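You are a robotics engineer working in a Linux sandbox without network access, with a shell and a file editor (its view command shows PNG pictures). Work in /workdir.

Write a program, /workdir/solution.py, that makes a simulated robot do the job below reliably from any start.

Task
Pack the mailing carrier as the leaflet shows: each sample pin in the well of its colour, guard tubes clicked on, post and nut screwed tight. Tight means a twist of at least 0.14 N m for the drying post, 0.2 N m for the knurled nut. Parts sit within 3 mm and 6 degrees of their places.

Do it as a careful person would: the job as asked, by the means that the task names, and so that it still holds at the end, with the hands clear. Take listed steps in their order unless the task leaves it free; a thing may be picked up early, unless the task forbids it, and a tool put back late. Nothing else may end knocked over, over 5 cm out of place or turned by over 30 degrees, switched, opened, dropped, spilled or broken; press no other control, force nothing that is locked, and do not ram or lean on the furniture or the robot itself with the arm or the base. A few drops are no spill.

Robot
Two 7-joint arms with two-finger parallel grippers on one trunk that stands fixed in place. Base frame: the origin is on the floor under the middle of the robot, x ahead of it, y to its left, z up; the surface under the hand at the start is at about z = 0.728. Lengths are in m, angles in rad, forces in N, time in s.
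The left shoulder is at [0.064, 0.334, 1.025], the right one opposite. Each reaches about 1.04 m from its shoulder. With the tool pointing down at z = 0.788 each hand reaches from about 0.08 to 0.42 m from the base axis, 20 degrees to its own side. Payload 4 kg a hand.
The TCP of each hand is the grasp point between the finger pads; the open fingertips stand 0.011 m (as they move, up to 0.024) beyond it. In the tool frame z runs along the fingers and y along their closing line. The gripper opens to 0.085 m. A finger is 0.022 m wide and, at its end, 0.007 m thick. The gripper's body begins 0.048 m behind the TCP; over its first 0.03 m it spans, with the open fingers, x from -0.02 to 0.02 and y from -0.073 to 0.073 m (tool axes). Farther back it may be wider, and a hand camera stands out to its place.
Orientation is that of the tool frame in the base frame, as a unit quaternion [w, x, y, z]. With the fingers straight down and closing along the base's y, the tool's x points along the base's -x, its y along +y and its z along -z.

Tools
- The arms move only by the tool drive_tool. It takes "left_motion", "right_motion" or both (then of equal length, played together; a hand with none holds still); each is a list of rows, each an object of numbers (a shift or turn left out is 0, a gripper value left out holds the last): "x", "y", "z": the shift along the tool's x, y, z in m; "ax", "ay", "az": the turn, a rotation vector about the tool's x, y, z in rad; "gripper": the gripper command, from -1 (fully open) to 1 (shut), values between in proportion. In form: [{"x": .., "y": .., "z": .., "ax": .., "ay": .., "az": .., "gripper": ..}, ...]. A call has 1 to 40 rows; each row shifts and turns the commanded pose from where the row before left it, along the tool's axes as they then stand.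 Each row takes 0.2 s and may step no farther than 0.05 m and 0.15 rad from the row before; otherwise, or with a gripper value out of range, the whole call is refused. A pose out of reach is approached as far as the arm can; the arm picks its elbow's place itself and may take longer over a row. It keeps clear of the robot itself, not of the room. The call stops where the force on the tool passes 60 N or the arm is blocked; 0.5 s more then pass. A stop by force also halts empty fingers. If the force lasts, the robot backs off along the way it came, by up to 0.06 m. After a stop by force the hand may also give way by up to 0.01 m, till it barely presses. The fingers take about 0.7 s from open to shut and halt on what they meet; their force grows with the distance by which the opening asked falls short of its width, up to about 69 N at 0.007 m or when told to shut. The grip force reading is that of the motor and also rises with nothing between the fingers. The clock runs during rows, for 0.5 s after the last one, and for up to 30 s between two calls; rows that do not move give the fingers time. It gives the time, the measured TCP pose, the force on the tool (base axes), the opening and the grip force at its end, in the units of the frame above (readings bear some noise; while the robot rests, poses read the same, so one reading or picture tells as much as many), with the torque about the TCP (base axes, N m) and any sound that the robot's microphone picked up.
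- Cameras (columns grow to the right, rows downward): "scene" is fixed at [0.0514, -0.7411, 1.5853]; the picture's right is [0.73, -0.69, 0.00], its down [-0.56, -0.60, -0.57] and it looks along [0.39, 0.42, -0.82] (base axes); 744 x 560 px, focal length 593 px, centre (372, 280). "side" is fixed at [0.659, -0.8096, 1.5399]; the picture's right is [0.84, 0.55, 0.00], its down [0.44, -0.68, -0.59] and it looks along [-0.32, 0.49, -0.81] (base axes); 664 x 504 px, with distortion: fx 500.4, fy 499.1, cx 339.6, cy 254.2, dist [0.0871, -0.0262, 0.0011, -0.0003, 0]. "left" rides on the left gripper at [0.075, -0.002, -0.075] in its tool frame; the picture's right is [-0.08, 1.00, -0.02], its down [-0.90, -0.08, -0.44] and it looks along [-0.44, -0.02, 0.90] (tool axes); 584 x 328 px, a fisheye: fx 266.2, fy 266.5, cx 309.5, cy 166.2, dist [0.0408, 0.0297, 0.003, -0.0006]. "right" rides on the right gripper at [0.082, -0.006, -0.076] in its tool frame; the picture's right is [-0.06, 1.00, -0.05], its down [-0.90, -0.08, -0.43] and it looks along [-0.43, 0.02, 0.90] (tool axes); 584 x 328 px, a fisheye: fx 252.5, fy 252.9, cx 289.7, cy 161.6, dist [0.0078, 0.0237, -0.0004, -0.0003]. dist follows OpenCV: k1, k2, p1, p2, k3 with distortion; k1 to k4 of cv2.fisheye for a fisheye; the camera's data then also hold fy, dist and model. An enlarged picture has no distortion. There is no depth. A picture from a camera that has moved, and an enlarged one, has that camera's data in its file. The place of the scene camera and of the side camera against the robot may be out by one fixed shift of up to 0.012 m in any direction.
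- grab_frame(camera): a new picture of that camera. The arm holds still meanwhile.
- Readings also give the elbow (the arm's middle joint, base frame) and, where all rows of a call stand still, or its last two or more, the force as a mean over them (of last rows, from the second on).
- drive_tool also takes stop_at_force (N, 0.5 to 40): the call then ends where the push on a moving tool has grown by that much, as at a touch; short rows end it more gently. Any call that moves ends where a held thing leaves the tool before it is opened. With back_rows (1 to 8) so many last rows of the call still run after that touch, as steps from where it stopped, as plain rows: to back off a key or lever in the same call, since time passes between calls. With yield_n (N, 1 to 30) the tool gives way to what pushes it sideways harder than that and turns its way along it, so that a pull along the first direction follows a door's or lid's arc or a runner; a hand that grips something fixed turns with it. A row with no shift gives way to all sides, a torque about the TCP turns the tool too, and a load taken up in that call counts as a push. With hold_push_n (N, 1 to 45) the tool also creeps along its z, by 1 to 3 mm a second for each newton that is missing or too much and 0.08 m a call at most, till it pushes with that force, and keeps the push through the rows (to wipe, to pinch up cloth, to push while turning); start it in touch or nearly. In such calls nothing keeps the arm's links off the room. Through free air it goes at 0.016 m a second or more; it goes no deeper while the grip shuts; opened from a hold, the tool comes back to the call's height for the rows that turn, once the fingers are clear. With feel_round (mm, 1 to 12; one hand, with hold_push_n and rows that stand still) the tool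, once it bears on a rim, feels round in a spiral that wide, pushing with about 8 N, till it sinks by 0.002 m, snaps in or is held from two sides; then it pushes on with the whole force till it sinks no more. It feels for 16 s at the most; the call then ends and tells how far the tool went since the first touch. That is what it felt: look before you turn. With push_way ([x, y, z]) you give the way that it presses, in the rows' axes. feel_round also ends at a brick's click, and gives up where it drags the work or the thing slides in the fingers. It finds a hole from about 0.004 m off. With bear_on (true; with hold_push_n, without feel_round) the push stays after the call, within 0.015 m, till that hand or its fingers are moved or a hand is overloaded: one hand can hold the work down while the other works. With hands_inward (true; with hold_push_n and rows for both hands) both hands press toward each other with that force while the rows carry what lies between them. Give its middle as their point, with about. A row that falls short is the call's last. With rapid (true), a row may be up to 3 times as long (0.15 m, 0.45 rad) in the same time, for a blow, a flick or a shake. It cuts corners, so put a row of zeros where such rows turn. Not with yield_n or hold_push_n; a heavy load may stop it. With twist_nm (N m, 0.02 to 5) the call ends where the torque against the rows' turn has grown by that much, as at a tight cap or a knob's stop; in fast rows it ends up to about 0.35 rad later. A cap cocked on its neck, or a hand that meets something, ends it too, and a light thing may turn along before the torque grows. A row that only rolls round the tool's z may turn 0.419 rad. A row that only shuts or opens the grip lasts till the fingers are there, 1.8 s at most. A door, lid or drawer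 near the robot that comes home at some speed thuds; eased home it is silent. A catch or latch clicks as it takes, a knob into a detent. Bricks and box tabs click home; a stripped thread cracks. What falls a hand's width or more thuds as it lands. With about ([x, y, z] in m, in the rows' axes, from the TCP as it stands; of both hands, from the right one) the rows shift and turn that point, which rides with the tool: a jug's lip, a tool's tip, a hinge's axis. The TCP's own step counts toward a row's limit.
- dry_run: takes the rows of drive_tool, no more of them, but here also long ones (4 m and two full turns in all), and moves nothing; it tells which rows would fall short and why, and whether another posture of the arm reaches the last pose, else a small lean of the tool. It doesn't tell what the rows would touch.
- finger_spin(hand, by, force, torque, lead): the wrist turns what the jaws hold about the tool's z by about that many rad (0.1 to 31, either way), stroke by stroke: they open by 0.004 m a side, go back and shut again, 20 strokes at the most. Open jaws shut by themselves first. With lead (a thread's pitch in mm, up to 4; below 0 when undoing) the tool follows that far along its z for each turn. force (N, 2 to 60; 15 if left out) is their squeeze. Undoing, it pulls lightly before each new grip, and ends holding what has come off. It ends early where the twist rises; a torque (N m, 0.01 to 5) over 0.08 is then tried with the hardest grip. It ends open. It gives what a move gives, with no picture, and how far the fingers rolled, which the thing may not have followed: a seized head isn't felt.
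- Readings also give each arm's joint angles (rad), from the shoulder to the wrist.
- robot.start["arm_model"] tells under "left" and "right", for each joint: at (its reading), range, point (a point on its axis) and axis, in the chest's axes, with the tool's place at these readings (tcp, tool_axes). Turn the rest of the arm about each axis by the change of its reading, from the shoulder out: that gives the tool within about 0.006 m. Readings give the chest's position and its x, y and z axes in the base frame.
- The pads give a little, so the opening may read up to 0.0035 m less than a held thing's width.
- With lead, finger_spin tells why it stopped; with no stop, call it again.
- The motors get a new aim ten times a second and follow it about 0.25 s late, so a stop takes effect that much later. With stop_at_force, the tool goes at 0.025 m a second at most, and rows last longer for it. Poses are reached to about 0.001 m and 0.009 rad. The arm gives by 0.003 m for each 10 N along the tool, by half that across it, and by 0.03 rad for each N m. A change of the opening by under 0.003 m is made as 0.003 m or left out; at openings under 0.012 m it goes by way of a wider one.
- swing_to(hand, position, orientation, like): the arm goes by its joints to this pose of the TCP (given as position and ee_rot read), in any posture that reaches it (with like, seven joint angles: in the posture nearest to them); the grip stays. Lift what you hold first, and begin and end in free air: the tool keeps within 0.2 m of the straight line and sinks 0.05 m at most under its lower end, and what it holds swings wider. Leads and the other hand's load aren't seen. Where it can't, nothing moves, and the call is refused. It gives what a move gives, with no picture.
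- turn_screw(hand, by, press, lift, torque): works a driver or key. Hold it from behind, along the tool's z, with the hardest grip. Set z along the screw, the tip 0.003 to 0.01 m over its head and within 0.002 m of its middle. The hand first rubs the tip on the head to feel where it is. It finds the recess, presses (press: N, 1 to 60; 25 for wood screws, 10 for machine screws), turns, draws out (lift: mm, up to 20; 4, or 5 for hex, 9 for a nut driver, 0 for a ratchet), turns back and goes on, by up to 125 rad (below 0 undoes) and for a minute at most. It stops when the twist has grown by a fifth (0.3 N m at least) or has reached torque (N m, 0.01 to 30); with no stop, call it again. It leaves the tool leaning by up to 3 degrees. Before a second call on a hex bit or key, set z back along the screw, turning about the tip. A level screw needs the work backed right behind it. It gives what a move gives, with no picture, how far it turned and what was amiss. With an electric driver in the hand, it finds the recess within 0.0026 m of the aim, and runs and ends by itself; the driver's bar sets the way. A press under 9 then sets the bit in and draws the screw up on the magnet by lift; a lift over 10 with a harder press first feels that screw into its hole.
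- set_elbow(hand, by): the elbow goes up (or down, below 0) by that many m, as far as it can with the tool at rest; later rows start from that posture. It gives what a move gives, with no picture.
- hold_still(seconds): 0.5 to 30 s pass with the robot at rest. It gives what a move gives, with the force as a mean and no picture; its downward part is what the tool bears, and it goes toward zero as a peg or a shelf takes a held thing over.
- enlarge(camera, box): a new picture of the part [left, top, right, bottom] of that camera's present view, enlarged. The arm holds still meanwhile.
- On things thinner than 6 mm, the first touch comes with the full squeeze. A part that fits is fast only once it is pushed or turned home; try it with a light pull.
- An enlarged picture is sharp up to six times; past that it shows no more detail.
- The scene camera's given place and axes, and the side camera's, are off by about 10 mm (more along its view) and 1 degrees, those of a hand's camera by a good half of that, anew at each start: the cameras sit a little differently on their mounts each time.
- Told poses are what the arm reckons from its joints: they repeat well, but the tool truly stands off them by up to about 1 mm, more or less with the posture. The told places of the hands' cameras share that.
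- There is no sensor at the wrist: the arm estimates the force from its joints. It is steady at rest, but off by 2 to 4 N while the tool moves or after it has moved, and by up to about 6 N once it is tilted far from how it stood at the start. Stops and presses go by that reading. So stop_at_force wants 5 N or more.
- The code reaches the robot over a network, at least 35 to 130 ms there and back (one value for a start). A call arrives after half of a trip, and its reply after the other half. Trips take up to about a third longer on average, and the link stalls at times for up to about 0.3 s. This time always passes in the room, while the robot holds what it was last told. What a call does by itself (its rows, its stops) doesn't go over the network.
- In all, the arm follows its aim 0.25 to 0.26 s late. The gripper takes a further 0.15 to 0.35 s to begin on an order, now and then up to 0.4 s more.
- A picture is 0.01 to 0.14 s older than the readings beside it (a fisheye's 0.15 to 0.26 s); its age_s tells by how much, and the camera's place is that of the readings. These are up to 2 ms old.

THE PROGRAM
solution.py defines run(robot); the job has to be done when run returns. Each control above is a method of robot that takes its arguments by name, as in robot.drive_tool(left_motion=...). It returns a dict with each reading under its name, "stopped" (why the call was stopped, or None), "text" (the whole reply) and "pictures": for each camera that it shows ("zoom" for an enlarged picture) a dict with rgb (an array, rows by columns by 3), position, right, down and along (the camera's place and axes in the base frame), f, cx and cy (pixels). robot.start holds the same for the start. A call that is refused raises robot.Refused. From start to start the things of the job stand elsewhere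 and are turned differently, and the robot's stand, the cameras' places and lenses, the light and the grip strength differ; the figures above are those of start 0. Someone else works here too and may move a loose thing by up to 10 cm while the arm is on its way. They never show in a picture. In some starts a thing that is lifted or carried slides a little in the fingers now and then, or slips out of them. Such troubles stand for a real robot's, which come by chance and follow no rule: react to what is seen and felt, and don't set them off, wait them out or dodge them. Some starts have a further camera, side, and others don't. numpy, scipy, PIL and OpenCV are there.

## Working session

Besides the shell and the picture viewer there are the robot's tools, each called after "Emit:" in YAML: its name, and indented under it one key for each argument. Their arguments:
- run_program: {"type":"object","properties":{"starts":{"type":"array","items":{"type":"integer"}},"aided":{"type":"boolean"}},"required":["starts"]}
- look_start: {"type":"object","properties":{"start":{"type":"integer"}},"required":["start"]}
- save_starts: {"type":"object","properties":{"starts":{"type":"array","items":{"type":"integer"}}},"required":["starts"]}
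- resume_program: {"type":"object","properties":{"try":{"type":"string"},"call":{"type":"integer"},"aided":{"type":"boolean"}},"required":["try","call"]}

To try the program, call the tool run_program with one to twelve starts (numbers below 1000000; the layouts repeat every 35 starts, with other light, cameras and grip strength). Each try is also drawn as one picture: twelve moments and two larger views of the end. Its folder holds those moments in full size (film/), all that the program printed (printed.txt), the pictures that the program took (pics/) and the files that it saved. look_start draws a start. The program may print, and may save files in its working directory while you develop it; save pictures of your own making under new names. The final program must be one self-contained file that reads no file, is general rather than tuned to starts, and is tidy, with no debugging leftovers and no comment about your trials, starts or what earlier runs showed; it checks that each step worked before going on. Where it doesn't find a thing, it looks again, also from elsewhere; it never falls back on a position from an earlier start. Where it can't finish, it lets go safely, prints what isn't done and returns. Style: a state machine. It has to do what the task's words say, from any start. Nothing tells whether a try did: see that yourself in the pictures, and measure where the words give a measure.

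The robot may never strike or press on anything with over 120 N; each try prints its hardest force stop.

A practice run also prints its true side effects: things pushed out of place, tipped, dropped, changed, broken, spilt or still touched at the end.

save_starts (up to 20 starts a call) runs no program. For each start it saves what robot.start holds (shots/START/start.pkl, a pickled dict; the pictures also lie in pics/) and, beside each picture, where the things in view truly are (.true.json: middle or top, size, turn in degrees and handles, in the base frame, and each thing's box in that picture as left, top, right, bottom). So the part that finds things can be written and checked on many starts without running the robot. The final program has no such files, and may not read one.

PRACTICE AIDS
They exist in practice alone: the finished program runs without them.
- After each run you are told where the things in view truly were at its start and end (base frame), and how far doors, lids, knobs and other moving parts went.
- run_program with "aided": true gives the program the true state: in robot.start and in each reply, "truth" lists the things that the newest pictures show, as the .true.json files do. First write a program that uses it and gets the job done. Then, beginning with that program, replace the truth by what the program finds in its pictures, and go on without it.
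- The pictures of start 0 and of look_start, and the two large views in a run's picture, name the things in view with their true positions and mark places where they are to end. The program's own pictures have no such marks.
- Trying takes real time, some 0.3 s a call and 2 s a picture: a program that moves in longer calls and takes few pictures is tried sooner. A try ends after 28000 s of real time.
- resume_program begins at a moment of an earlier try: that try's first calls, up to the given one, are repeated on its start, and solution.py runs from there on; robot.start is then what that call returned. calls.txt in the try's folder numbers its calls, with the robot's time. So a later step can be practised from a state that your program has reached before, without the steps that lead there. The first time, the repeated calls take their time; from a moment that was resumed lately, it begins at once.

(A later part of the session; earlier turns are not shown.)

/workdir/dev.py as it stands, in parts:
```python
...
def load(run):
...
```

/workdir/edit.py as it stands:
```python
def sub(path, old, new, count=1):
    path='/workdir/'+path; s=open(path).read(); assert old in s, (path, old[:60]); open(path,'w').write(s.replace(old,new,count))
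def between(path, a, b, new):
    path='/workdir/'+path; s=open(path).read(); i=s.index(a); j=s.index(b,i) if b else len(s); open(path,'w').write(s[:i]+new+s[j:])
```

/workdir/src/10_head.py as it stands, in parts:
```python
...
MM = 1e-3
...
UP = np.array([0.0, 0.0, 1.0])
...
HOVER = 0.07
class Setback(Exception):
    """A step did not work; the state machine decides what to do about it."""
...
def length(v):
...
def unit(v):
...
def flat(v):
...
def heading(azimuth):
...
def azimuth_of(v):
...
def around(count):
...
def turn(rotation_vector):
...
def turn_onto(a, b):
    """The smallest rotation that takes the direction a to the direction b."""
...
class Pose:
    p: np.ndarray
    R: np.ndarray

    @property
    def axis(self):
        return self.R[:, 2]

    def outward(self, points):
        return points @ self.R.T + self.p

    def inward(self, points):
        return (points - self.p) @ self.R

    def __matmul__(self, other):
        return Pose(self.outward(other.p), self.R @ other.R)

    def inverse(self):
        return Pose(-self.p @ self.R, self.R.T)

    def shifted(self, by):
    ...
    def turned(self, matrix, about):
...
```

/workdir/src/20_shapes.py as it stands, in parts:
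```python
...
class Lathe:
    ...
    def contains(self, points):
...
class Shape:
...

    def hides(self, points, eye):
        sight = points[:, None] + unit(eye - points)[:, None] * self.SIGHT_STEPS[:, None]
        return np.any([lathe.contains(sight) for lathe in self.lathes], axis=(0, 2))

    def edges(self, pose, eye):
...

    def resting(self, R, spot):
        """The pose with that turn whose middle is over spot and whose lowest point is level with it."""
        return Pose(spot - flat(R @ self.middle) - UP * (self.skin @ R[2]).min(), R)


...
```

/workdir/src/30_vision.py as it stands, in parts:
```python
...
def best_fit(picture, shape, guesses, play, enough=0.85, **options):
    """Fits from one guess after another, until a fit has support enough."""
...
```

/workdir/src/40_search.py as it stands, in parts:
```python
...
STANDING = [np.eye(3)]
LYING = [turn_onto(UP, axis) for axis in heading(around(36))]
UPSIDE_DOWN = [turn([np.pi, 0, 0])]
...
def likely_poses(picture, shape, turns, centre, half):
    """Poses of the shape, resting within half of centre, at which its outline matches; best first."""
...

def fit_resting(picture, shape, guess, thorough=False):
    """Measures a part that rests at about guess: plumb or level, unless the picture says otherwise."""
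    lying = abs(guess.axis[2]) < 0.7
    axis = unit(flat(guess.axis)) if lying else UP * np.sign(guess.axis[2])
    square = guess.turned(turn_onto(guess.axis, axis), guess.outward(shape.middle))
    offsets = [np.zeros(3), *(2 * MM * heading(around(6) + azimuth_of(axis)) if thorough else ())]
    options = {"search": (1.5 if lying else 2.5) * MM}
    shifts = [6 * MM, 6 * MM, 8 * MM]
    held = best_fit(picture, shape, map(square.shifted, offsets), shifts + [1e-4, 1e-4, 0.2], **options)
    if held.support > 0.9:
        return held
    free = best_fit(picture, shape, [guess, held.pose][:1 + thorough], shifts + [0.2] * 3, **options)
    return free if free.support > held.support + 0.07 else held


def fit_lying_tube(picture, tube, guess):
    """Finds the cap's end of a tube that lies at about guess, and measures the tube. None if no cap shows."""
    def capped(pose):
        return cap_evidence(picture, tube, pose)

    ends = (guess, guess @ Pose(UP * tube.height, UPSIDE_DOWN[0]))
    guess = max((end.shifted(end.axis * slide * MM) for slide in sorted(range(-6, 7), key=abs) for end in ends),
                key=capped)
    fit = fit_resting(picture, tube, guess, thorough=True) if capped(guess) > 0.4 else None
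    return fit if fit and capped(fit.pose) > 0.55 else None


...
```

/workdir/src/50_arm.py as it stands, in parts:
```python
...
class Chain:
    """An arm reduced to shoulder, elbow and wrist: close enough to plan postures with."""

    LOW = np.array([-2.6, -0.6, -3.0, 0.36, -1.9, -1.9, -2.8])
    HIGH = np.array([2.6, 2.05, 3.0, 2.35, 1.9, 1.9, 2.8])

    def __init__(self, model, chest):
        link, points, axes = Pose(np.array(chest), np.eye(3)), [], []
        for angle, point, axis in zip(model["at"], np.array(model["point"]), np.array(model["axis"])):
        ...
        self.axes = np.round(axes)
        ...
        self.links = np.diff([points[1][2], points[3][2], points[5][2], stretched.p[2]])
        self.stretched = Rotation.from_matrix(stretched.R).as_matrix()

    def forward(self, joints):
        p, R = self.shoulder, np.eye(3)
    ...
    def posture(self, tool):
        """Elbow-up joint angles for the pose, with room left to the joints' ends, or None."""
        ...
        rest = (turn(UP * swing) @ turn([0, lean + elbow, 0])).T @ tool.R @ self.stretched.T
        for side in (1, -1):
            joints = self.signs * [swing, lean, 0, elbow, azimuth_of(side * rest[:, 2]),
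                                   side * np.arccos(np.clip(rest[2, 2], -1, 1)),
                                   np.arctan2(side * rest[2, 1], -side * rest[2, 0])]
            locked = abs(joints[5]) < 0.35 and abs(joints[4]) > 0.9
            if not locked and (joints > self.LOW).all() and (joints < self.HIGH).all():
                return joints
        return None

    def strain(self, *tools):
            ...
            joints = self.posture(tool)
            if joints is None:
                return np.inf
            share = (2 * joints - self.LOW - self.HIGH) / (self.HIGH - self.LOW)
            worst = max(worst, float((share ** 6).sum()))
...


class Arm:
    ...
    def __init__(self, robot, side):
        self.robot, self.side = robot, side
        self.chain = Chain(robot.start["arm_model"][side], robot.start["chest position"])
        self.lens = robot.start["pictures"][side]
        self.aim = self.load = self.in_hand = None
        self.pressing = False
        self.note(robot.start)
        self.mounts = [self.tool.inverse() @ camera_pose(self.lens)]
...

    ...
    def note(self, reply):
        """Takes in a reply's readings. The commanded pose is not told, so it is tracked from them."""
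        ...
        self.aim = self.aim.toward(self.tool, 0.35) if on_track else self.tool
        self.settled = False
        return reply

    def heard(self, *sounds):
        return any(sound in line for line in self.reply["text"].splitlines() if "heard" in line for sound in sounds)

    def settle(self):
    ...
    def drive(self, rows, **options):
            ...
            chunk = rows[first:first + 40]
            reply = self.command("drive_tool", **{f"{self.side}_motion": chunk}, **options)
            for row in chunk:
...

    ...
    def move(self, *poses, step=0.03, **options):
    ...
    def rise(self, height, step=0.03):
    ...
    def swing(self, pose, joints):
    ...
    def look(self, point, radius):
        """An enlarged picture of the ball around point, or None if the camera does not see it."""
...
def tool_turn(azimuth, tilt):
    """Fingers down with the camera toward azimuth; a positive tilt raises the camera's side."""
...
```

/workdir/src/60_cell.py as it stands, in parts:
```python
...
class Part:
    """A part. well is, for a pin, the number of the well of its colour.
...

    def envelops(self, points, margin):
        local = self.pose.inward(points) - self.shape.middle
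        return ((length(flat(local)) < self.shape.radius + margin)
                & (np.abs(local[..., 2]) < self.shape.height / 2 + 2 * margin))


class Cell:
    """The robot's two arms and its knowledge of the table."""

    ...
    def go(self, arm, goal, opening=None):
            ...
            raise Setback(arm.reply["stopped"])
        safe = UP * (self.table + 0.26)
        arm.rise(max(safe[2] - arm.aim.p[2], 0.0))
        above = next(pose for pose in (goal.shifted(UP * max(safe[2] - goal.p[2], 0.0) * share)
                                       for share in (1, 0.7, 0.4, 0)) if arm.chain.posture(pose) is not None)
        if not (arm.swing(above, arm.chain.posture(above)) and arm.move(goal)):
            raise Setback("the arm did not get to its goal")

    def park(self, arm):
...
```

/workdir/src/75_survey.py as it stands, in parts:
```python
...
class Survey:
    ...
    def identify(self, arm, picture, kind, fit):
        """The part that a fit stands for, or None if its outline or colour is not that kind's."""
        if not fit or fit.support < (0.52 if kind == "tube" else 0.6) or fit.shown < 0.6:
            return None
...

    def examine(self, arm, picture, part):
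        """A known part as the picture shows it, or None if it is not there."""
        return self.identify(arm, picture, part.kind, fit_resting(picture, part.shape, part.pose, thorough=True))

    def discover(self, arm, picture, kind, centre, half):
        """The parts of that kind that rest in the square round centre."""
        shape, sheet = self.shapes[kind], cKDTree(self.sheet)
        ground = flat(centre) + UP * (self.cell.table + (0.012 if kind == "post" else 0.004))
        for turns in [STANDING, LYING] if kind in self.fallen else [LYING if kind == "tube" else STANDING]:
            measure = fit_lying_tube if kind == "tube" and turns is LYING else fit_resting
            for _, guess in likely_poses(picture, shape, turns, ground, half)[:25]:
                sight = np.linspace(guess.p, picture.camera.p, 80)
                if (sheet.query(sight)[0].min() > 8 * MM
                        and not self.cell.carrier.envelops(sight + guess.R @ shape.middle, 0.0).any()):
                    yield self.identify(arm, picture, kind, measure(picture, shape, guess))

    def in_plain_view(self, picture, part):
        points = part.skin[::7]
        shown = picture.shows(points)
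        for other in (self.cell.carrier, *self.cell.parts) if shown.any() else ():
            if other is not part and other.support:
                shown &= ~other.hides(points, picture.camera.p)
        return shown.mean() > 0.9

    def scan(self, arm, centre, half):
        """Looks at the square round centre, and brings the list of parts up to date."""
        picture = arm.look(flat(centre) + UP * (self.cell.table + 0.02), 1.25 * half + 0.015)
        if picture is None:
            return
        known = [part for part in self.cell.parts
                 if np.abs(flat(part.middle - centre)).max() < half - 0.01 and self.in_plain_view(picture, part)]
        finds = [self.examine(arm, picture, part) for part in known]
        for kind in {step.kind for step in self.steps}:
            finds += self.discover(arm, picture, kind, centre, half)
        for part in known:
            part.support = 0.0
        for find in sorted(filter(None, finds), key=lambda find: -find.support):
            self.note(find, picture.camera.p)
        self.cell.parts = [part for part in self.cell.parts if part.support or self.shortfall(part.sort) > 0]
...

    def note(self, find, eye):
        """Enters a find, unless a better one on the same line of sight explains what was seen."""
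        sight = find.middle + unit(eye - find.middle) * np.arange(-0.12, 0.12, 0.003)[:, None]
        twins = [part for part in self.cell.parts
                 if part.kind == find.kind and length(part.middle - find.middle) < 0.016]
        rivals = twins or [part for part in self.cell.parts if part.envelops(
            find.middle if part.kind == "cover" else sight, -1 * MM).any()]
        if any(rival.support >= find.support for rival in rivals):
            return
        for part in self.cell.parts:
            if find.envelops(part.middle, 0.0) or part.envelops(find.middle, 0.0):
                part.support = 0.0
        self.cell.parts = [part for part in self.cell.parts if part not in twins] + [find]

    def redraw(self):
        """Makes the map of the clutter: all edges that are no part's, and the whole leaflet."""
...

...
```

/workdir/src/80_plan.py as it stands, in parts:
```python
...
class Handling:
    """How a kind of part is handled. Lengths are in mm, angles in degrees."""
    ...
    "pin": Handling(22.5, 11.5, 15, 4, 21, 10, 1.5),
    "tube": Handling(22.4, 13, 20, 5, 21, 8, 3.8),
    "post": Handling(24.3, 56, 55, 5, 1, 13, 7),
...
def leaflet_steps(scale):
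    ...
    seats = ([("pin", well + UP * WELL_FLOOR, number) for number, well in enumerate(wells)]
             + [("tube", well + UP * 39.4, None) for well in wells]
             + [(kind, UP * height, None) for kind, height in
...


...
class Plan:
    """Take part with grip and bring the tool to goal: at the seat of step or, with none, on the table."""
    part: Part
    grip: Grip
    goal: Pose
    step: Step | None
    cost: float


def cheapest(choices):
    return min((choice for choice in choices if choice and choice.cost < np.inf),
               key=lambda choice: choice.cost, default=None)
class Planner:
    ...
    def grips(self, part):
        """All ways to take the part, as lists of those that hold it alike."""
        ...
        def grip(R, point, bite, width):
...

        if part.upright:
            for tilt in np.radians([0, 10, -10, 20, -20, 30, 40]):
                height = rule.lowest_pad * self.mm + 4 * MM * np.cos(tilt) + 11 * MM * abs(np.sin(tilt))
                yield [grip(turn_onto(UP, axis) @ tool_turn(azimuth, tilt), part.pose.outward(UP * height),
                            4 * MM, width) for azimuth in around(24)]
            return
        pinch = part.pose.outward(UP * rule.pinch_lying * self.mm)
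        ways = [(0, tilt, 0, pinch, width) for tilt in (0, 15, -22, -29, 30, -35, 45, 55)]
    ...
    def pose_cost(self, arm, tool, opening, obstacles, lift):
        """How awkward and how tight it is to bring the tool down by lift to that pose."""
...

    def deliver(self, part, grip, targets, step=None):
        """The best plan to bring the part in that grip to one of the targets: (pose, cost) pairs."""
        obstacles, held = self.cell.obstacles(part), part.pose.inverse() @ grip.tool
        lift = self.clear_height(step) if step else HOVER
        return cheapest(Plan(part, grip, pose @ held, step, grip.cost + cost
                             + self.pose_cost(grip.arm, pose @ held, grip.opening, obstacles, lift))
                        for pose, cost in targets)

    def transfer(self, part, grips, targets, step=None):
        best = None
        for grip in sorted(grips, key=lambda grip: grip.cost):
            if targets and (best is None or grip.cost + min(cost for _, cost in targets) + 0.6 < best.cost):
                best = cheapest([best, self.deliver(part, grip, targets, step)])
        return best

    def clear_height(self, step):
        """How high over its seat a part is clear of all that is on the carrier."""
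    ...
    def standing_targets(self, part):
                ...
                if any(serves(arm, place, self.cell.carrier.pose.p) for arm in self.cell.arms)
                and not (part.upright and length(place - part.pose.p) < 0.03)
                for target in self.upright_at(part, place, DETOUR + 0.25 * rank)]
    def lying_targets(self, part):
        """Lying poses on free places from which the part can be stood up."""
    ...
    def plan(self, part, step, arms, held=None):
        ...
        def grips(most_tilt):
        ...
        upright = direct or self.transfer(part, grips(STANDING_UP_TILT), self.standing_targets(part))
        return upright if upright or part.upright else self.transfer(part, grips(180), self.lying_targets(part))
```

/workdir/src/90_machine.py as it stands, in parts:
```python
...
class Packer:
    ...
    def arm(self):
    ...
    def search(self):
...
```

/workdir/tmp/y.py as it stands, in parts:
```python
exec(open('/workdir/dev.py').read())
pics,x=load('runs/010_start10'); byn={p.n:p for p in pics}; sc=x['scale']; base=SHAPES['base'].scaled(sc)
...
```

```bash
cd /workdir && grep -h "out of reach\|blocked\|REFUSED" runs/011_start*/spy.txt | grep -v "set_elbow\|screw\|tighten" | sed 's/ p \[.*q \[/ q [/; s/drive_tool//; s/hand out of reach, approached as far as the arm can//' | cut -c1-330 | grep -v recover/rise | head -40
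```

```text
802 1135.6 carry/travel  r {'right_motion': 24} q [1.6, 1.0, 0.6, 2.3, 1.1, 0.5, -3.0] ["right : row 23 (row 23: the arm would meet the robot's body; short by 0.014 m and 0.122 rad)"]
804 swing_to REFUSED it found no way there; nothing moved
808 1145.8 carry/travel  r {'right_motion': 24} q [1.8, 0.7, 0.6, 2.3, 1.2, 0.4, -3.1] ["right : row 18 (row 18: the arm would meet the robot's body; short by 0.016 m and 0.052 rad)"]
810 swing_to REFUSED it found no way there; nothing moved
814 1155.5 carry/travel  r {'right_motion': 25} q [2.0, 0.6, 0.7, 2.2, 1.1, 0.2, -3.0] ["right : row 16 (row 16: the arm would meet the robot's body; short by 0.01 m and 0.035 rad)"]
816 swing_to REFUSED it found no way there; nothing moved
820 1164.7 carry/travel  r {'right_motion': 24} q [2.0, 0.6, 0.7, 2.2, 1.1, 0.2, -3.0] ["right : row 14 (row 14: the arm would meet the robot's body; short by 0.028 m and 0.07 rad)"]
822 swing_to REFUSED it found no way there; nothing moved
826 1173.8 carry/travel  r {'right_motion': 23} q [2.0, 0.6, 0.8, 2.2, 1.1, 0.1, -3.1] ["right : row 12 (row 12: the arm would meet the robot's body; short by 0.009 m and 0.017 rad)"]
828 swing_to REFUSED it found no way there; nothing moved
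832 1183.0 carry/travel  r {'right_motion': 23} q [2.0, 0.6, 0.8, 2.2, 1.1, 0.1, -3.1] ["right : row 12 (row 12: the arm would meet the robot's body; short by 0.012 m and 0.035 rad)"]
834 swing_to REFUSED it found no way there; nothing moved
838 1191.4 carry/travel  r {'right_motion': 23} q [2.0, 0.6, 0.8, 2.2, 0.9, 0.1, -2.9] ["right : row 12 (row 12: the arm would meet the robot's body; short by 0.02 m and 0.052 rad)"]
840 swing_to REFUSED it found no way there; nothing moved
844 1201.6 carry/travel  r {'right_motion': 23} q [2.0, 0.6, 0.8, 2.2, 1.1, 0.1, -3.0] ["right : row 11 (row 11: the arm would meet the robot's body; short by 0.007 m and 0.017 rad)"]
846 swing_to REFUSED it found no way there; nothing moved
850 1212.3 carry/travel  r {'right_motion': 23} q [2.0, 0.6, 0.8, 2.2, 1.1, 0.1, -3.0] ["right : row 11 (row 11: the arm would meet the robot's body; short by 0.005 m and 0.017 rad)"]
852 swing_to REFUSED it found no way there; nothing moved
856 1223.0 carry/travel  r {'right_motion': 23} q [2.0, 0.6, 0.8, 2.2, 1.0, 0.1, -2.9] ["right : row 11 (row 11: the arm would meet the robot's body; short by 0.006 m and 0.017 rad)"]
858 swing_to REFUSED it found no way there; nothing moved
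862 1232.6 carry/travel  r {'right_motion': 23} q [2.0, 0.6, 0.8, 2.2, 0.9, 0.1, -2.9] ["right : row 11 (row 11: the arm would meet the robot's body; short by 0.01 m and 0.035 rad)"]
864 swing_to REFUSED it found no way there; nothing moved
476 665.3 set_down  r {'right_motion': 4} q [0.4, 1.4, -1.0, 2.2, 1.9, 2.0, -3.1] ['right : row 2 (row 2: joint 6, 7 at its end (1 is at the shoulder); short by 0.007 m and 0.017 rad)']
477 667.9 set_down  r {'right_motion': 17, 'stop_at_force': 6} q [0.4, 1.4, -1.0, 2.2, 1.9, 2.1, -3.1] ['right : row 10 (row 10: joint 6, 7 at its end (1 is at the shoulder); short by 0.003 m and 0.017 rad)']
1193 1578.0 recover/ease_off/press  r {'right_motion': 6, 'hold_push_n': 4, 'push_way': [0.013604816380974855, -0.0038576643831986614, 0.9999000086992431]} q [0.9, 1.5, 1.9, 1.3, -1.6, 1.9, -3.1] ['right : row 1 (row 1: joint 7 at its end (1 is at the shoulder); short by 0.0 m and 0.0 rad)']
1367 1765.0 recover/ease_off/press  r {'right_motion': 6, 'hold_push_n': 4, 'push_way': [0.009650526096739371, -0.0033035493646520224, 0.9999479756005566]} q [1.0, 1.4, 1.8, 1.3, -1.5, 1.8, -3.1] ['right : row 1 (row 1: joint 7 at its end (1 is at the shoulder); short by 0.0 m and 0.0 rad)']
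1534 1957.4 recover/ease_off/press  r {'right_motion': 6, 'hold_push_n': 4, 'push_way': [0.027726567363428066, -0.0038050586896329138, 0.9996083027819493]} q [1.0, 1.4, 1.8, 1.3, -1.5, 1.8, -3.1] ['right : row 1 (row 1: joint 7 at its end (1 is at the shoulder); short by 0.0 m and 0.0 rad)']
1537 1961.3 finish/park  r {'right_motion': 26} q [0.9, 1.5, 2.0, 1.3, -1.6, 1.9, -3.1] ['right : row 1 (row 1: joint 7 at its end (1 is at the shoulder); short by 0.01 m and 0.0 rad)']
1538 1962.1 park/rise  r {'right_motion': 5} q [1.0, 1.4, 1.8, 1.3, -1.5, 1.9, -3.1] ['right : row 1 (row 1: joint 7 at its end (1 is at the shoulder); short by 0.009 m and 0.017 rad)']
576 765.1 set_down  l {'left_motion': 4} q [1.6, 1.0, 0.1, 2.1, 1.4, 1.0, -3.1] ["left : row 1 (row 1: the arm would meet the robot's body; short by 0.004 m and 0.0 rad)"]
668 902.7 carry/travel  r {'right_motion': 15} q [0.8, 1.4, -1.1, 2.1, 1.8, 2.0, -3.1] ['right : row 15 (row 15: joint 6, 7 at its end (1 is at the shoulder); short by 0.01 m and 0.07 rad)']
671 909.7 carry/travel  r {'right_motion': 7} q [1.6, 0.9, 0.0, 2.2, 1.4, 1.1, -3.1] ["right : row 6 (row 6: the arm would meet the robot's body; short by 0.016 m and 0.0 rad)"]
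676 921.1 carry/travel  r {'right_motion': 26} q [0.9, 1.4, -1.1, 2.1, 1.8, 2.1, -3.1] ['right : row 25 (row 25: joint 6, 7 at its end (1 is at the shoulder); short by 0.011 m and 0.035 rad)']
679 928.4 carry/travel  r {'right_motion': 7} q [1.6, 0.9, 0.0, 2.2, 1.4, 1.1, -3.1] ["right : row 6 (row 6: the arm would meet the robot's body; short by 0.013 m and 0.0 rad)"]
684 939.9 carry/travel  r {'right_motion': 26} q [0.9, 1.4, -1.2, 2.2, 1.9, 2.1, -3.1] ['right : row 24 (row 24: joint 6, 7 at its end (1 is at the shoulder); short by 0.009 m and 0.035 rad)']
687 947.2 carry/travel  r {'right_motion': 7} q [1.6, 0.9, 0.0, 2.2, 1.4, 1.1, -3.1] ["right : row 6 (row 6: the arm would meet the robot's body; short by 0.025 m and 0.0 rad)"]
799 1123.5 carry/travel  l {'left_motion': 20} q [1.3, 0.9, -0.1, 1.3, -0.6, 0.5, -1.1] ["left : row 6 (row 6: the arm would meet the robot's body; short by 0.019 m and 0.122 rad)"]
802 1137.0 carry/travel  l {'left_motion': 7} q [0.9, 1.3, -1.0, 2.2, 1.8, 2.0, -3.1] ['left : row 7 (row 7: joint 6, 7 at its end (1 is at the shoulder); short by 0.029 m and 0.0 rad)']
807 1144.8 carry/travel  l {'left_motion': 35} q [0.8, 1.1, -1.4, 2.2, 0.6, 1.0, -2.4] ["left : row 17 (row 17: the arm would meet the robot's body; short by 0.009 m and 0.035 rad)"]
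810 1157.6 carry/travel  l {'left_motion': 7} q [0.9, 1.3, -1.0, 2.2, 1.7, 2.1, -3.1] ['left : row 6 (row 6: joint 6, 7 at its end (1 is at the shoulder); short by 0.02 m and 0.0 rad)']
```

```bash
cd /workdir && cat > tmp/q.py <<'E'
exec(open('/workdir/dev.py').read())
import re
st=pickle.load(open('/workdir/shots/0/start.pkl','rb'))
C={s[0]:Chain(st['arm_model'][s],st['chest position']) for s in ('left','right')}
print(C['r'].links, C['r'].signs, C['l'].signs, st['arm_model']['right']['range'])
def pts(c,q):
    p,R=c.shoulder,np.eye(3); out=[]
    for i,(a,ax) in enumerate(zip(q,c.axes)):
        R=R@turn(a*ax)
        if i%2: p=p+R[:,2]*c.links[i//2]; out.append(p)
    return out
for s in (0,1,2,5,10,11):
    o=[]
    for l in open(f'/workdir/runs/011_start{s}/spy.txt'):
        m=re.search(r' q (\[[^\]]*\])',l)
        if not m: continue
        q=eval(m.group(1)); a=l.split()[4]
        if "robot's body" in l:
            e,w,t=pts(C[a],q); print('  BODY',s,l.split()[0],a,q,'elbow',e,'wrist',w,round(np.hypot(*w[:2]),3),'tcp',t)
        if 'set_down/let_go' in l: o.append(a+str(q).replace(', ',' '))
    print(s,' '.join(o))
E
python3 tmp/q.py | awk 'NR<6 || !/BODY 0/'
```

```text
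[0.421 0.314 0.31 ] [ 1.  1. -1.  1. -1.  1. -1.] [-1.  1.  1.  1.  1.  1.  1.] [[-3.05433, 3.05433], [-2.19911, 2.19911], [-3.05433, 3.05433], [0.03491, 2.53073], [-3.05433, 3.05433], [-2.04204, 2.04204], [-3.05433, 3.05433]]
  BODY 0 802 r [1.6, 1.0, 0.6, 2.3, 1.1, 0.5, -3.0] elbow [0.05  0.024 1.252] wrist [ 0.184 -0.044  0.976] 0.189 tcp [ 0.387 -0.203  0.805]
  BODY 0 808 r [1.8, 0.7, 0.6, 2.3, 1.2, 0.4, -3.1] elbow [-0.002 -0.066  1.347] wrist [ 0.124 -0.023  1.062] 0.127 tcp [ 0.333 -0.053  0.835]
  BODY 0 814 r [2.0, 0.6, 0.7, 2.2, 1.1, 0.2, -3.0] elbow [-0.039 -0.114  1.372] wrist [0.087 0.005 1.11 ] 0.087 tcp [0.258 0.085 0.865]
  BODY 0 820 r [2.0, 0.6, 0.7, 2.2, 1.1, 0.2, -3.0] elbow [-0.039 -0.114  1.372] wrist [0.087 0.005 1.11 ] 0.087 tcp [0.258 0.085 0.865]
0 r[1.3 1.2 0.1 1.3 0.8 1.4 -2.6] r[1.3 1.3 0.2 1.0 0.6 1.6 -2.5] r[-0.5 0.9 -0.1 2.0 -0.6 1.0 -0.3] r[-0.9 0.9 -0.1 1.7 -0.2 1.1 -0.3] r[-1.6 1.4 -1.0 1.9 -0.9 0.1 2.6] r[-0.2 0.7 0.3 2.1 -0.0 0.5 0.9] l[1.0 1.0 -0.1 1.2 0.1 0.9 -0.2] l[1.6 1.1 0.4 1.9 -0.6 -0.7 -0.2]
1 l[1.4 1.1 0.3 1.9 -1.1 -0.8 0.1] r[-0.1 0.9 -0.3 1.6 -0.3 1.0 -0.8] r[0.4 1.4 -1.0 2.2 1.9 2.1 -3.1] r[1.7 1.3 0.8 2.2 1.2 0.3 -3.0] r[-0.4 1.2 -0.1 1.5 -0.9 1.2 2.6] r[0.4 0.8 0.3 1.6 0.0 0.9 -0.8] r[-0.7 1.1 -0.4 1.9 -1.4 0.7 2.9] r[0.3 0.7 0.3 1.9 -0.4 0.6 -1.0] r[-0.1 1.2 -0.1 1.3 -0.7 1.5 2.7]
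2 r[0.0 1.0 -0.1 2.2 0.9 -0.9 0.1] r[-0.2 1.1 -0.2 2.1 1.4 -0.9 0.1] r[-0.4 1.2 -0.5 2.0 -1.4 0.6 3.1] r[-0.1 1.1 -0.2 1.9 -1.4 0.9 3.0] r[0.4 0.7 0.0 1.8 -0.0 0.6 -0.1] r[-0.6 1.4 -0.8 2.0 -0.9 0.4 2.7] r[0.5 0.7 0.1 1.8 -0.1 0.6 -0.0] r[-0.4 1.2 -0.5 2.0 -1.3 0.6 3.0]
5 r[1.5 1.1 0.3 1.9 -1.0 -0.8 -0.0] r[1.6 1.2 0.4 1.8 -1.2 -0.6 0.0] r[1.3 1.1 0.2 2.1 -0.5 -1.0 -0.2] r[1.2 1.1 0.1 2.0 -0.6 -1.0 -0.1] r[1.4 1.1 0.2 1.9 -1.0 -0.8 -0.0] r[1.0 0.7 0.1 1.8 -0.1 0.6 0.0] r[1.4 1.1 0.2 2.0 -0.8 -0.9 -0.1]
  BODY 10 576 l [1.6, 1.0, 0.1, 2.1, 1.4, 1.0, -3.1] elbow [ 0.05  -0.024  1.252] wrist [ 0.076 -0.037  0.939] 0.085 tcp [0.345 0.006 0.792]
  BODY 10 671 r [1.6, 0.9, 0.0, 2.2, 1.4, 1.1, -3.1] elbow [ 0.05  -0.001  1.286] wrist [0.05  0.012 0.972] 0.052 tcp [ 0.323 -0.021  0.83 ]
  BODY 10 679 r [1.6, 0.9, 0.0, 2.2, 1.4, 1.1, -3.1] elbow [ 0.05  -0.001  1.286] wrist [0.05  0.012 0.972] 0.052 tcp [ 0.323 -0.021  0.83 ]
  BODY 10 687 r [1.6, 0.9, 0.0, 2.2, 1.4, 1.1, -3.1] elbow [ 0.05  -0.001  1.286] wrist [0.05  0.012 0.972] 0.052 tcp [ 0.323 -0.021  0.83 ]
  BODY 10 799 l [1.3, 0.9, -0.1, 1.3, -0.6, 0.5, -1.1] elbow [0.148 0.012 1.286] wrist [ 0.187 -0.24   1.103] 0.304 tcp [ 0.116 -0.406  0.851]
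  BODY 10 807 l [0.8, 1.1, -1.4, 2.2, 0.6, 1.0, -2.4] elbow [0.321 0.061 1.216] wrist [ 0.04  -0.009  1.093] 0.041 tcp [-0.071  0.128  0.839]
  BODY 10 815 l [0.8, 1.0, -1.4, 2.2, 0.6, 1.0, -2.3] elbow [0.307 0.076 1.252] wrist [ 0.035 -0.004  1.116] 0.035 tcp [-0.058  0.115  0.846]
10 l[-0.6 1.3 -0.5 1.3 -0.6 1.1 2.3] r[0.3 1.0 -0.2 2.1 -1.5 0.8 3.0] l[1.6 1.0 0.1 2.1 1.4 1.0 -3.1] r[-0.4 1.3 -0.8 2.2 -1.1 0.3 3.0] l[0.9 1.5 -1.0 2.2 1.9 2.0 -3.1]
11 r[-0.0 1.1 -0.1 2.1 1.3 -1.0 0.1] r[-0.1 1.1 -0.2 2.0 1.5 -0.9 -0.0] l[1.4 1.1 0.3 2.0 -1.0 -0.8 -0.1] r[-0.1 1.0 -0.4 1.8 -1.0 0.6 -0.7] r[-0.1 1.1 -0.2 2.1 1.3 -0.9 0.1] r[-0.1 0.9 -0.3 1.9 -1.1 0.6 -0.6]
```

```bash
cd /workdir && python3 - <<'E'
from edit import *
# arm
sub('src/50_arm.py',"""    LOW = np.array([-2.6, -0.6, -3.0, 0.36, -1.9, -1.9, -2.8])
    HIGH = np.array([2.6, 2.05, 3.0, 2.35, 1.9, 1.9, 2.8])""","""    LOW = np.array([-1.9, -0.6, -3.0, 0.36, -1.4, -1.9, -2.45])
    HIGH = np.array([1.5, 2.05, 3.0, 2.35, 1.4, 1.9, 2.45])""")
sub('src/50_arm.py',"""        for side in (1, -1):
            joints = self.signs * [swing, lean, 0, elbow, azimuth_of(side * rest[:, 2]),
                                   side * np.arccos(np.clip(rest[2, 2], -1, 1)),
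                                   np.arctan2(side * rest[2, 1], -side * rest[2, 0])]
            locked = abs(joints[5]) < 0.35 and abs(joints[4]) > 0.9
            if not locked and (joints > self.LOW).all() and (joints < self.HIGH).all():
                return joints
        return None
""","""        side = np.copysign(1, rest[0, 2])
        joints = self.signs * [swing, lean, 0, elbow, azimuth_of(side * rest[:, 2]),
                               side * np.arccos(np.clip(rest[2, 2], -1, 1)),
                               np.arctan2(side * rest[2, 1], -side * rest[2, 0])]
        locked = abs(joints[5]) < 0.35 and abs(joints[4]) > 0.9
        return None if locked or (joints < self.LOW).any() or (joints > self.HIGH).any() else joints
""")
sub('src/50_arm.py',"""            if joints is None:
                return np.inf
""","""            if joints is None or any(np.abs(joints - failed).max() < 0.3 for failed in self.failed_postures):
                return np.inf
""")
sub('src/50_arm.py',"""        self.stretched = Rotation.from_matrix(stretched.R).as_matrix()
""","""        self.stretched = Rotation.from_matrix(stretched.R).as_matrix()
        self.failed_postures = []
""")
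sub('src/50_arm.py',"""        self.pressing = False
        self.note(robot.start)""","""        self.pressing, self.sounds = False, ""
        self.note(robot.start)""")
sub('src/50_arm.py',"""        self.settled = False
        return reply

    def heard(self, *sounds):
        return any(sound in line for line in self.reply["text"].splitlines() if "heard" in line for sound in sounds)
""","""        self.sounds += "".join(line for line in reply["text"].splitlines() if "heard" in line)
        self.settled = False
        return reply
""")
E
grep -h "heard" runs/01*/spy.txt | sed 's/.*heard/heard/' | sort | uniq -c | sort -rn | head; grep -h "heard" runs/011*/spy.txt | grep -v click/press | sed 's/ p \[.*q \[/ q [/' | cut -c1-260
```

```text
     32 heard: snap']
      1 heard: thud, thud', 'stopped in row 7 (right hand): the held thing left the tool; the commanded pose is now the measured one']
      1 heard: snap', "stopped in row 12 (right hand): the force on the tool changed by as much as was asked; the commanded pose now lies on the row's line, as far along as the tool got"]
      1 heard: snap', "stopped in row 12 (left hand): the force on the tool changed by as much as was asked; the commanded pose now lies on the row's line, as far along as the tool got"]
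432 588.0 insert drive_tool r {'right_motion': 4, 'stop_at_force': 9} q [0.2, 0.7, 0.1, 1.7, -0.1, 0.8, -0.2] ['heard: snap']
644 885.2 insert drive_tool r {'right_motion': 12, 'stop_at_force': 7} q [0.4, 0.7, 0.2, 1.8, -0.2, 0.7, -1.1] ['heard: snap', "stopped in row 12 (right hand): the force on the tool changed by as much as was asked; the commanded pose now lies on the row's line
760 1068.5 insert drive_tool l {'left_motion': 12, 'stop_at_force': 7} q [1.0, 1.1, 0.1, 0.8, -0.1, 1.1, 0.2] ['heard: snap', "stopped in row 12 (left hand): the force on the tool changed by as much as was asked; the commanded pose now lies on the row's line, 
685 941.8 travel/rise drive_tool r {'right_motion': 7} q [0.8, 0.7, -1.2, 2.1, 1.5, 1.7, -2.7] ['heard: thud, thud', 'stopped in row 7 (right hand): the held thing left the tool; the commanded pose is now the measured one']
690 927.0 insert drive_tool r {'right_motion': 12, 'stop_at_force': 7} q [0.3, 0.9, -0.4, 1.3, 0.4, 1.0, 1.0] ['heard: snap']
```

```bash
cd /workdir && for a in "1 812 832" "2 1015 1032" "11 704 722"; do set -- $a; python3 log.py 011_start$1 $2 $3 | grep "#" | grep -v STATE | cut -c1-150; echo; done
```

```text
 # fit measure_carrier pic 265 sup .71 shown .96 moved [ .5 .34 -.17] deg .0
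 # fit measure_fitted pic 266 sup .88 shown 1.0 moved [.25 .34 .06] deg .09
 # fitted tube [.26 .31 .06] .09 .88 carrier [ 604.19 -100.88 740.66] 55.52 .71
 # plan post None [587. -60. 805.] [ .03 -.04 1. ] right tilt -2 w 38 cost 1.3 2.1 to [.604 -.101 .844] cpu .19
 # plan post None [587. -60. 805.] [ .03 -.04 1. ] right tilt -2 w 38 cost 1.4 2.1 to [.604 -.101 .844] cpu .17
 # fit approach pic 268 sup .32 shown 1.0 moved [-5.42 1.27 -9.15] deg .0
 # fit approach pic 268 sup .38 shown 1.0 moved [-3.98 .71 -7.51] deg 2.39
 # SETBACK the post is not where it was
 # plan post None [629. -64. 807.] [-.04 -.02 1. ] right tilt 2 w 38 cost 1.3 2.1 to [.604 -.101 .844] cpu .18
 # scan pic 269 gone [(po (587 -60 805) .0)] new [] missing 0
 # plan post None [629. -64. 807.] [-.04 -.02 1. ] right tilt 2 w 38 cost 1.2 1.9 to [.604 -.101 .844] cpu .19
 # fit approach pic 270 sup .34 shown 1.0 moved [.4 .98 1.81] deg .0
 # fit approach pic 270 sup .4 shown 1.0 moved [-.67 .08 -1.28] deg .26
 # SETBACK the post is not where it was
 # plan post None [507. 78. 802.] [ .01 -0. 1. ] right tilt 0 w 38 cost .6 1.4 to [.604 -.101 .844] cpu .09
 # scan pic 271 gone [(po (629 -64 807) .0)] new [] missing 0
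 # plan post None [506. 78. 805.] [0. 0. 1.] right tilt 0 w 38 cost .7 1.3 to [.604 -.101 .844] cpu .1

 # fit measure_carrier pic 364 sup .64 shown .96 moved [ .13 -.15 .17] deg .0
 # fit measure_fitted pic 365 sup .86 shown 1.0 moved [.2 .37 .68] deg .12
 # fitted tube [.16 .38 .68] .12 .86 carrier [657.36 -16.94 737.27] 34.47 .64
 # plan post None [695. -35. 799.] [-0. 0. 1.] right tilt 0 w 36 cost 2.3 3.3 to [.657 -.017 .836] cpu .11
 # plan post None [695. -35. 799.] [-0. 0. 1.] right tilt 0 w 36 cost 2.4 3.4 to [.657 -.017 .836] cpu .1
 # fit approach pic 367 sup .23 shown 1.0 moved [ 1.22 -2.41 -7.62] deg .0
 # fit approach pic 367 sup .3 shown 1.0 moved [ .64 -4.25 -14.68] deg .0
 # fit approach pic 367 sup .36 shown 1.0 moved [ .03 -.01 -.07] deg .84
 # SETBACK the post is not where it was
 # plan post None [560. 124. 805.] [ 0. -0. 1.] right tilt 0 w 36 cost .9 2.0 to [.657 -.017 .836] cpu .14
 # scan pic 368 gone [(po (695 -35 799) .0)] new [] missing 0
 # plan post None [560. 126. 799.] [-0. -0. 1.] right tilt 0 w 36 cost .9 1.9 to [.657 -.017 .836] cpu .12
 # fit approach pic 369 sup .67 shown 1.0 moved [.28 .18 4.51] deg .0
 # plan post None [561. 126. 804.] [ 0. -0. 1.] right tilt 0 w 36 cost 1.0 1.9 to [.657 -.017 .836] cpu .07

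 # fit measure_carrier pic 228 sup .67 shown .95 moved [ .2 .1 -0. ] deg .0
 # fit measure_fitted pic 229 sup .88 shown 1.0 moved [-.02 .19 .63] deg .1
 # fitted tube [.01 .17 .63] .1 .88 carrier [606.47 -18.36 734.9 ] 18.75 .67
 # plan post None [577. 11. 798.] [ .09 -0. 1. ] right tilt -5 w 36 cost 1.4 2.3 to [.606 -.018 .835] cpu .17
 # plan post None [577. 11. 798.] [ .09 -0. 1. ] right tilt -5 w 36 cost 1.5 2.3 to [.606 -.018 .835] cpu .16
 # fit approach pic 231 sup .28 shown 1.0 moved [ -6.35 -1. -12.77] deg .0
 # SETBACK the post is not where it was
 # plan post None [615. 23. 799.] [-.02 -.07 1. ] right tilt 2 w 36 cost 1.5 2.4 to [.606 -.018 .835] cpu .16
 # scan pic 232 gone [(po (577 11 798) .0)] new [] missing 0
 # plan post None [615. 23. 799.] [-.02 -.07 1. ] right tilt -1 w 36 cost 1.4 2.1 to [.606 -.018 .835] cpu .16
 # fit approach pic 233 sup .29 shown 1.0 moved [ -1.64 2.54 -11.94] deg .0
 # fit approach pic 233 sup .39 shown 1.0 moved [ .4 .69 -1.12] deg 4.03
 # fit approach pic 233 sup .43 shown 1.0 moved [-3.65 3.15 -9.99] deg 1.92
 # SETBACK the post is not where it was
 # plan post None [543. 170. 804.] [ 0. -0. 1.] left tilt 0 w 36 cost 1.0 1.9 to [.606 -.018 .835] cpu .09
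```

```bash
cd /workdir && python3 - <<'E'
from edit import *
# shapes
sub('src/20_shapes.py',"""        return np.any([lathe.contains(sight) for lathe in self.lathes], axis=(0, 2))
""","""        within = self.envelops(sight, 0.0)
        near = sight[within]
        within[within] = np.any([lathe.contains(near) for lathe in self.lathes], axis=0)
        return within.any(axis=1)
""")
sub('src/20_shapes.py',"""    def hides(self, points, eye):
""","""    def envelops(self, points, margin):
        x, y, z = np.moveaxis(points - self.middle, -1, 0)
        return (np.hypot(x, y) < self.radius + margin) & (np.abs(z) < self.height / 2 + 2 * margin)

    def hides(self, points, eye):
""")
sub('src/20_shapes.py',"""    def resting(self, R, spot):""","""    def footing(self, pose):
        \"\"\"The spot under the middle, level with the lowest point.\"\"\"
        return flat(pose.outward(self.middle)) + UP * pose.outward(self.skin)[:, 2].min()

    def resting(self, R, spot):""")
sub('src/20_shapes.py',"""        \"\"\"The pose with that turn whose middle is over spot and whose lowest point is level with it.\"\"\"
        return Pose(spot - flat(R @ self.middle) - UP * (self.skin @ R[2]).min(), R)""","""        \"\"\"The pose with that turn and that footing.\"\"\"
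        return Pose(spot - self.footing(Pose(np.zeros(3), R)), R)""")
# cell
between('src/60_cell.py',"    def envelops(self, points, margin):","class Cell:",'''    def envelops(self, points, margin):
        return self.shape.envelops(self.pose.inward(points), margin)

    def overlaps(self, other):
        return any(a.envelops(np.vstack([b.skin, b.middle]), -2 * MM).any() for a, b in ((self, other), (other, self)))


''')
sub('src/60_cell.py',"""    @property
    def upright(self):
        return self.pose.axis[2] > 0.7
""","""    @property
    def footing(self):
        return self.shape.footing(self.pose)
""")
sub('src/10_head.py',"""    def outward(self, points):""","""    @property
    def upright(self):
        return self.axis[2] > 0.7

    @property
    def lying(self):
        return abs(self.axis[2]) <= 0.7

    def outward(self, points):""")
sub('src/60_cell.py',"""        safe = UP * (self.table + 0.26)
        arm.rise(max(safe[2] - arm.aim.p[2], 0.0))
        above = next(pose for pose in (goal.shifted(UP * max(safe[2] - goal.p[2], 0.0) * share)
                                       for share in (1, 0.7, 0.4, 0)) if arm.chain.posture(pose) is not None)
        if not (arm.swing(above, arm.chain.posture(above)) and arm.move(goal)):
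            raise Setback("the arm did not get to its goal")
""","""        arm.chain.failed_postures.append(joints)
        safe = self.table + 0.26
        above = next(pose for pose in (goal.shifted(UP * max(safe - goal.p[2], 0.0) * share)
                                       for share in (1, 0.7, 0.4, 0)) if arm.chain.posture(pose) is not None)
        arm.rise(max(safe - arm.aim.p[2], 0.0))
        if arm.reply["stopped"] or not (arm.swing(above, arm.chain.posture(above)) and arm.move(goal)):
            raise Setback("the arm did not get to its goal")
        arm.chain.failed_postures.pop()
""")
# search
between('src/40_search.py',"def fit_resting(","def fit_lying_tube",'''def fit_resting(picture, shape, guess, thorough=False, screens=()):
    """Measures a part that rests at about guess: plumb or level, unless the picture says otherwise."""
    axis = unit(flat(guess.axis)) if guess.lying else UP * np.sign(guess.axis[2])
    square = guess.turned(turn_onto(guess.axis, axis), guess.outward(shape.middle))
    offsets = [np.zeros(3), *(2 * MM * heading(around(6) + azimuth_of(axis)) if thorough else ())]
    options = {"search": (1.5 if guess.lying else 2.5) * MM, "screens": screens}
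    shifts = [6 * MM, 6 * MM, 8 * MM]
    held = best_fit(picture, shape, map(square.shifted, offsets), shifts + [1e-4, 1e-4, 0.2], **options)
    if held.support > 0.9:
        return held
    free = best_fit(picture, shape, [guess, held.pose][:1 + thorough], shifts + [0.2] * 3, **options)
    return free if free.support > held.support + 0.07 else held


''')
# survey
between('src/75_survey.py',"    def examine(","    def in_plain_view",'''    def examine(self, arm, picture, part):
        """A known part as the picture shows it, or None if it is not there."""
        fit = fit_resting(picture, part.shape, part.pose, thorough=True, screens=[self.cell.carrier])
        return self.identify(arm, picture, part.kind, fit)

    def stances(self, kind):
        """How parts of that kind may rest: as they were laid out or, once one has fallen, in any way."""
        if kind not in self.fallen:
            return [LYING if kind == "tube" else STANDING]
        return [STANDING, LYING] + [UPSIDE_DOWN] * (kind in ("tube", "nut"))

    def discover(self, arm, picture, kind, centre, half):
        """The parts of that kind that rest in the square round centre."""
        shape, sheet, carrier = self.shapes[kind], cKDTree(self.sheet), self.cell.carrier
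        ground = flat(centre) + UP * (self.cell.table + (0.012 if kind == "post" else 0.004))
        for turns in self.stances(kind):
            measure = fit_lying_tube if kind == "tube" and turns is LYING else fit_resting
            for _, guess in likely_poses(picture, shape, turns, ground, half)[:25]:
                sight = np.linspace(guess.outward(shape.middle), picture.camera.p, 80)
                if (sheet.query(sight)[0].min() > 8 * MM and not carrier.envelops(sight, 0.0).any()
                        and not carrier.overlaps(Part(kind, shape, guess))):
                    fit = measure(picture, shape, guess)
                    if fit and fit.shown > 0.6:
                        yield self.identify(arm, picture, kind, fit)

    def confirm(self, arm, part):
        """Measures a part from close by. Returns what stands in its place, or None."""
        picture = arm.look(part.middle, part.shape.reach + 0.02)
        finds = [self.examine(arm, picture, part)]
        if picture and not (finds[0] and finds[0].support > 0.75):
            finds += self.discover(arm, picture, part.kind, part.middle, 0.025)
        found, part.support = max(filter(None, finds), key=lambda find: find.support, default=None), 0.0
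        if found:
            self.cell.parts = [other for other in self.cell.parts
                               if other is not part and not found.overlaps(other)] + [found]
        return found

''')
sub('src/75_survey.py',"""        if not fit or fit.support < (0.52 if kind == "tube" else 0.6) or fit.shown < 0.6:""","""        if fit.support < (0.52 if kind == "tube" else 0.6) or fit.shown < 0.35:""")
between('src/75_survey.py',"    def note(self","    def redraw",'''    def note(self, find, eye):
        """Enters a find, unless a better one in its place or on its line of sight explains what was seen."""
        sight = find.middle + unit(eye - find.middle) * np.arange(-0.12, 0.12, 0.003)[:, None]
        parts = self.cell.parts
        twins = [part for part in parts if part.kind == find.kind and length(part.middle - find.middle) < 0.016]
        clashing = [part for part in parts if part.overlaps(find)]
        in_line = [part for part in parts if part.kind != "cover" and part.envelops(sight, -1 * MM).any()]
        if all(rival.support < find.support for rival in twins or clashing + in_line):
            for part in clashing:
                part.support = 0.0
            self.cell.parts = [part for part in parts if part not in twins] + [find]

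''')
# plan
sub('src/80_plan.py',"well + UP * 39.4","well + UP * 40.7")
sub('src/80_plan.py',"""Handling(22.4, 13, 20, 5, 21, 8, 3.8)""","""Handling(22.4, 13, 20, 5, 21, 7, 2.5)""")
between('src/80_plan.py','''    """Take part with grip and bring the tool''',"def cheapest",'''    """Take part with grip and bring the tool to goal: at the seat of step or, with none, on the table."""
    part: Part
    grip: Grip
    goal: Pose
    footing: np.ndarray
    step: Step | None = None
    cost: float = 0.0


''')
sub('src/80_plan.py',"""        if part.upright:
            for tilt in np.radians([0, 10, -10, 20, -20, 30, 40]):
                height = rule.lowest_pad * self.mm + 4 * MM * np.cos(tilt) + 11 * MM * abs(np.sin(tilt))
                yield [grip(turn_onto(UP, axis) @ tool_turn(azimuth, tilt), part.pose.outward(UP * height),
                            4 * MM, width) for azimuth in around(24)]
            return
""","""        if not part.pose.lying:
            up, lowest = axis * np.sign(axis[2]), rule.lowest_pad * self.mm - part.shape.height / 2
            for tilt in np.radians([0, 10, -10, 20, -20, 30, 40] if part.pose.upright else [-25, -31, -37]):
                height = (lowest if part.pose.upright else -7 * MM) + MM * (4 * np.cos(tilt) + 11 * abs(np.sin(tilt)))
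                yield [grip(turn_onto(UP, up) @ tool_turn(azimuth, tilt), part.middle + up * height, 4 * MM, width)
                       for azimuth in around(24)]
            return
""")
between('src/80_plan.py',"    def deliver(","    def transfer(",'''    def deliver(self, part, grip, targets, step=None):
        """The best plan to bring the part in that grip to one of the targets: (pose, cost) pairs."""
        obstacles, held = self.cell.obstacles(part), part.pose.inverse() @ grip.tool
        lift = self.clear_height(step) if step else HOVER

        def plan_for(pose, cost):
            goal = pose @ held
            if pose.lying:
                lean = np.arctan2(np.cross(UP, goal.axis) @ pose.axis, -goal.axis[2])
                goal = goal.turned(turn(pose.axis * lean), pose.p)
            return Plan(part, grip, goal, part.shape.footing(pose), step,
                        grip.cost + cost + self.pose_cost(grip.arm, goal, grip.opening, obstacles, lift))

        return cheapest(itertools.starmap(plan_for, targets))

''')
sub('src/80_plan.py',"not (part.upright and length","not (part.pose.upright and length")
sub('src/80_plan.py',"""        return upright if upright or part.upright else self.transfer(part, grips(180), self.lying_targets(part))""",
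"""        if upright or (part.pose.upright and not held):
            return upright
        return self.transfer(part, grips(180), self.lying_targets(part))""")
E
grep -n "\.upright\|skin\[:, 2\]" src/*.py; cat scantest.py | head -60
```

```text
src/75_survey.py:113:            levels = np.linspace(part.skin[:, 2].min(), part.skin[:, 2].max(), 9)[:, None, None]
src/80_plan.py:102:            for tilt in np.radians([0, 10, -10, 20, -20, 30, 40] if part.pose.upright else [-25, -31, -37]):
src/80_plan.py:103:                height = (lowest if part.pose.upright else -7 * MM) + MM * (4 * np.cos(tilt) + 11 * abs(np.sin(tilt)))
src/80_plan.py:116:            room = point[2] - part.skin[:, 2].min() - 1.2 * MM
src/80_plan.py:187:        return self.upright_at(part, self.cell.carrier.pose.outward(step.seat), 0.0)
src/80_plan.py:197:                and not (part.pose.upright and length(place - part.pose.p) < 0.03)
src/80_plan.py:198:                for target in self.upright_at(part, place, DETOUR + 0.25 * rank)]
src/80_plan.py:223:        if upright or (part.pose.upright and not held):
src/90_machine.py:139:        for part in sorted(parts, key=lambda part: (not part.upright, not near_any(part.middle, self.inspected, 0.03),
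src/90_machine.py:142:            if plans[-1] and plans[-1].cost < (0.5 if part.upright else 1.6) * DETOUR:
src/90_machine.py:183:        ground = flat(part.middle) + UP * part.skin[:, 2].min()
src/90_machine.py:246:        goal = self.tool_for(place) if part.upright else arm.tool.shifted(UP * (place[2] - part.skin[:, 2].min()))
exec(open('/workdir/dev.py').read())
from truth import truth
class R: pass
KIND={'sample pin':'pin','guard tube':'tube','drying post':'post','carrier cover':'cover','sealing washer':'washer'}
LOG=[]
_id=Survey.identify
def identify(self,arm,picture,kind,fit):
    p=_id(self,arm,picture,kind,fit)
    if fit and fit.support>0.45 and fit.shown>.6:
        m=fit.pose.outward(self.shapes[kind].middle); d=min([length((m-np.array(t['centre']))*[1,1,.4]) for t in T if KIND.get(' '.join(t['name'].split()[-2:]))==kind] or [9])
        h,sa=tint(picture,self.shapes[kind],fit.pose,self.shapes[kind].skin)
        LOG.append((s,picture.n,kind,d<.005,fit.support,h,sa,np.sort(hue_gap(h,self.hues[arm]))[:2],m))
    return p
Survey.identify=identify
for s in map(int,sys.argv[1:]):
    t0=time.time(); T=truth(s)
    pics,extra=load(s); r=R(); r.start=pickle.load(open(f'shots/{s}/start.pkl','rb'))
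    cell=Cell(r); sc=extra['scale']; shapes={k:v.scaled(sc) for k,v in SHAPES.items()}
    cell.carrier=Part('base',shapes['base'],Pose(*extra['base'])); cell.table=extra['base'][0][2]
    f=f'tmp/pre{s}.pkl'
    if not os.path.exists(f):
        hues=[]
        for arm in cell.arms:
            H=[]
            for p in pics:
                if p.meta['radius']==0.085 and p.meta['side']==arm.side:
                    g=spot_carrier(p,shapes['base'],cell.carrier.pose.p,0.04,[-.01,0,.01])
                    if g:
                        g=g@Pose(np.zeros(3),turn(UP*np.round(azimuth_of((g.R.T@cell.carrier.pose.R)[:,0])/(60*DEG))*60*DEG)); H.append(well_hues(p,shapes['base'],g))
            hues.append(middle_hue(H))
        W=[p for p in pics if p.meta['radius']==0.24]
        E=[relief(W[i:i+3],W[i].meta['point'],0.24) for i in range(0,12,3)]
        pickle.dump((hues,np.vstack(E),np.vstack([e*0+W[3*i].camera.p for i,e in enumerate(E)])),open(f,'wb'))
    hues,edges,eyes=pickle.load(open(f,'rb'))
    sv=Survey(cell,shapes,dict(zip(cell.arms,hues)),leaflet_steps(sc)); sv.edges,sv.eyes=edges,eyes; sv.redraw()
    sv.sheet,sv.along=leaflet_sheet(sv.edges,cell.table); t0=time.time(); n=0; most=0
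    for p in pics:
        if p.meta['radius']==0.125:
            arm=[a for a in cell.arms if a.side==p.meta['side']][0]; arm.look=lambda *a: p
            sv.scan(arm,p.meta['point'],0.11); n+=1
    odd=[(p.kind,np.round(p.middle*1e3).astype(int).tolist(),round(p.support,2)) for p in cell.parts if not p.support or min([length((p.middle-np.array(t['centre']))*[1,1,.4]) for t in T if KIND.get(' '.join(t['name'].split()[-2:]))==p.kind] or [9])>.005]
    print(s,len(cell.parts),'missing',sv.missing(),'cpu/tile',round((time.time()-t0)/n,2),odd)
    pickle.dump(dict(scale=sc,base=extra['base'],edges=sv.edges,sheet=sv.sheet,parts=[(p.kind,p.well,p.pose.p,p.pose.R) for p in cell.parts]),open(f'tmp/scene{s}.pkl','wb'))
pickle.dump(LOG,open(f'tmp/scanlog{sys.argv[1]}.pkl','wb'))
```

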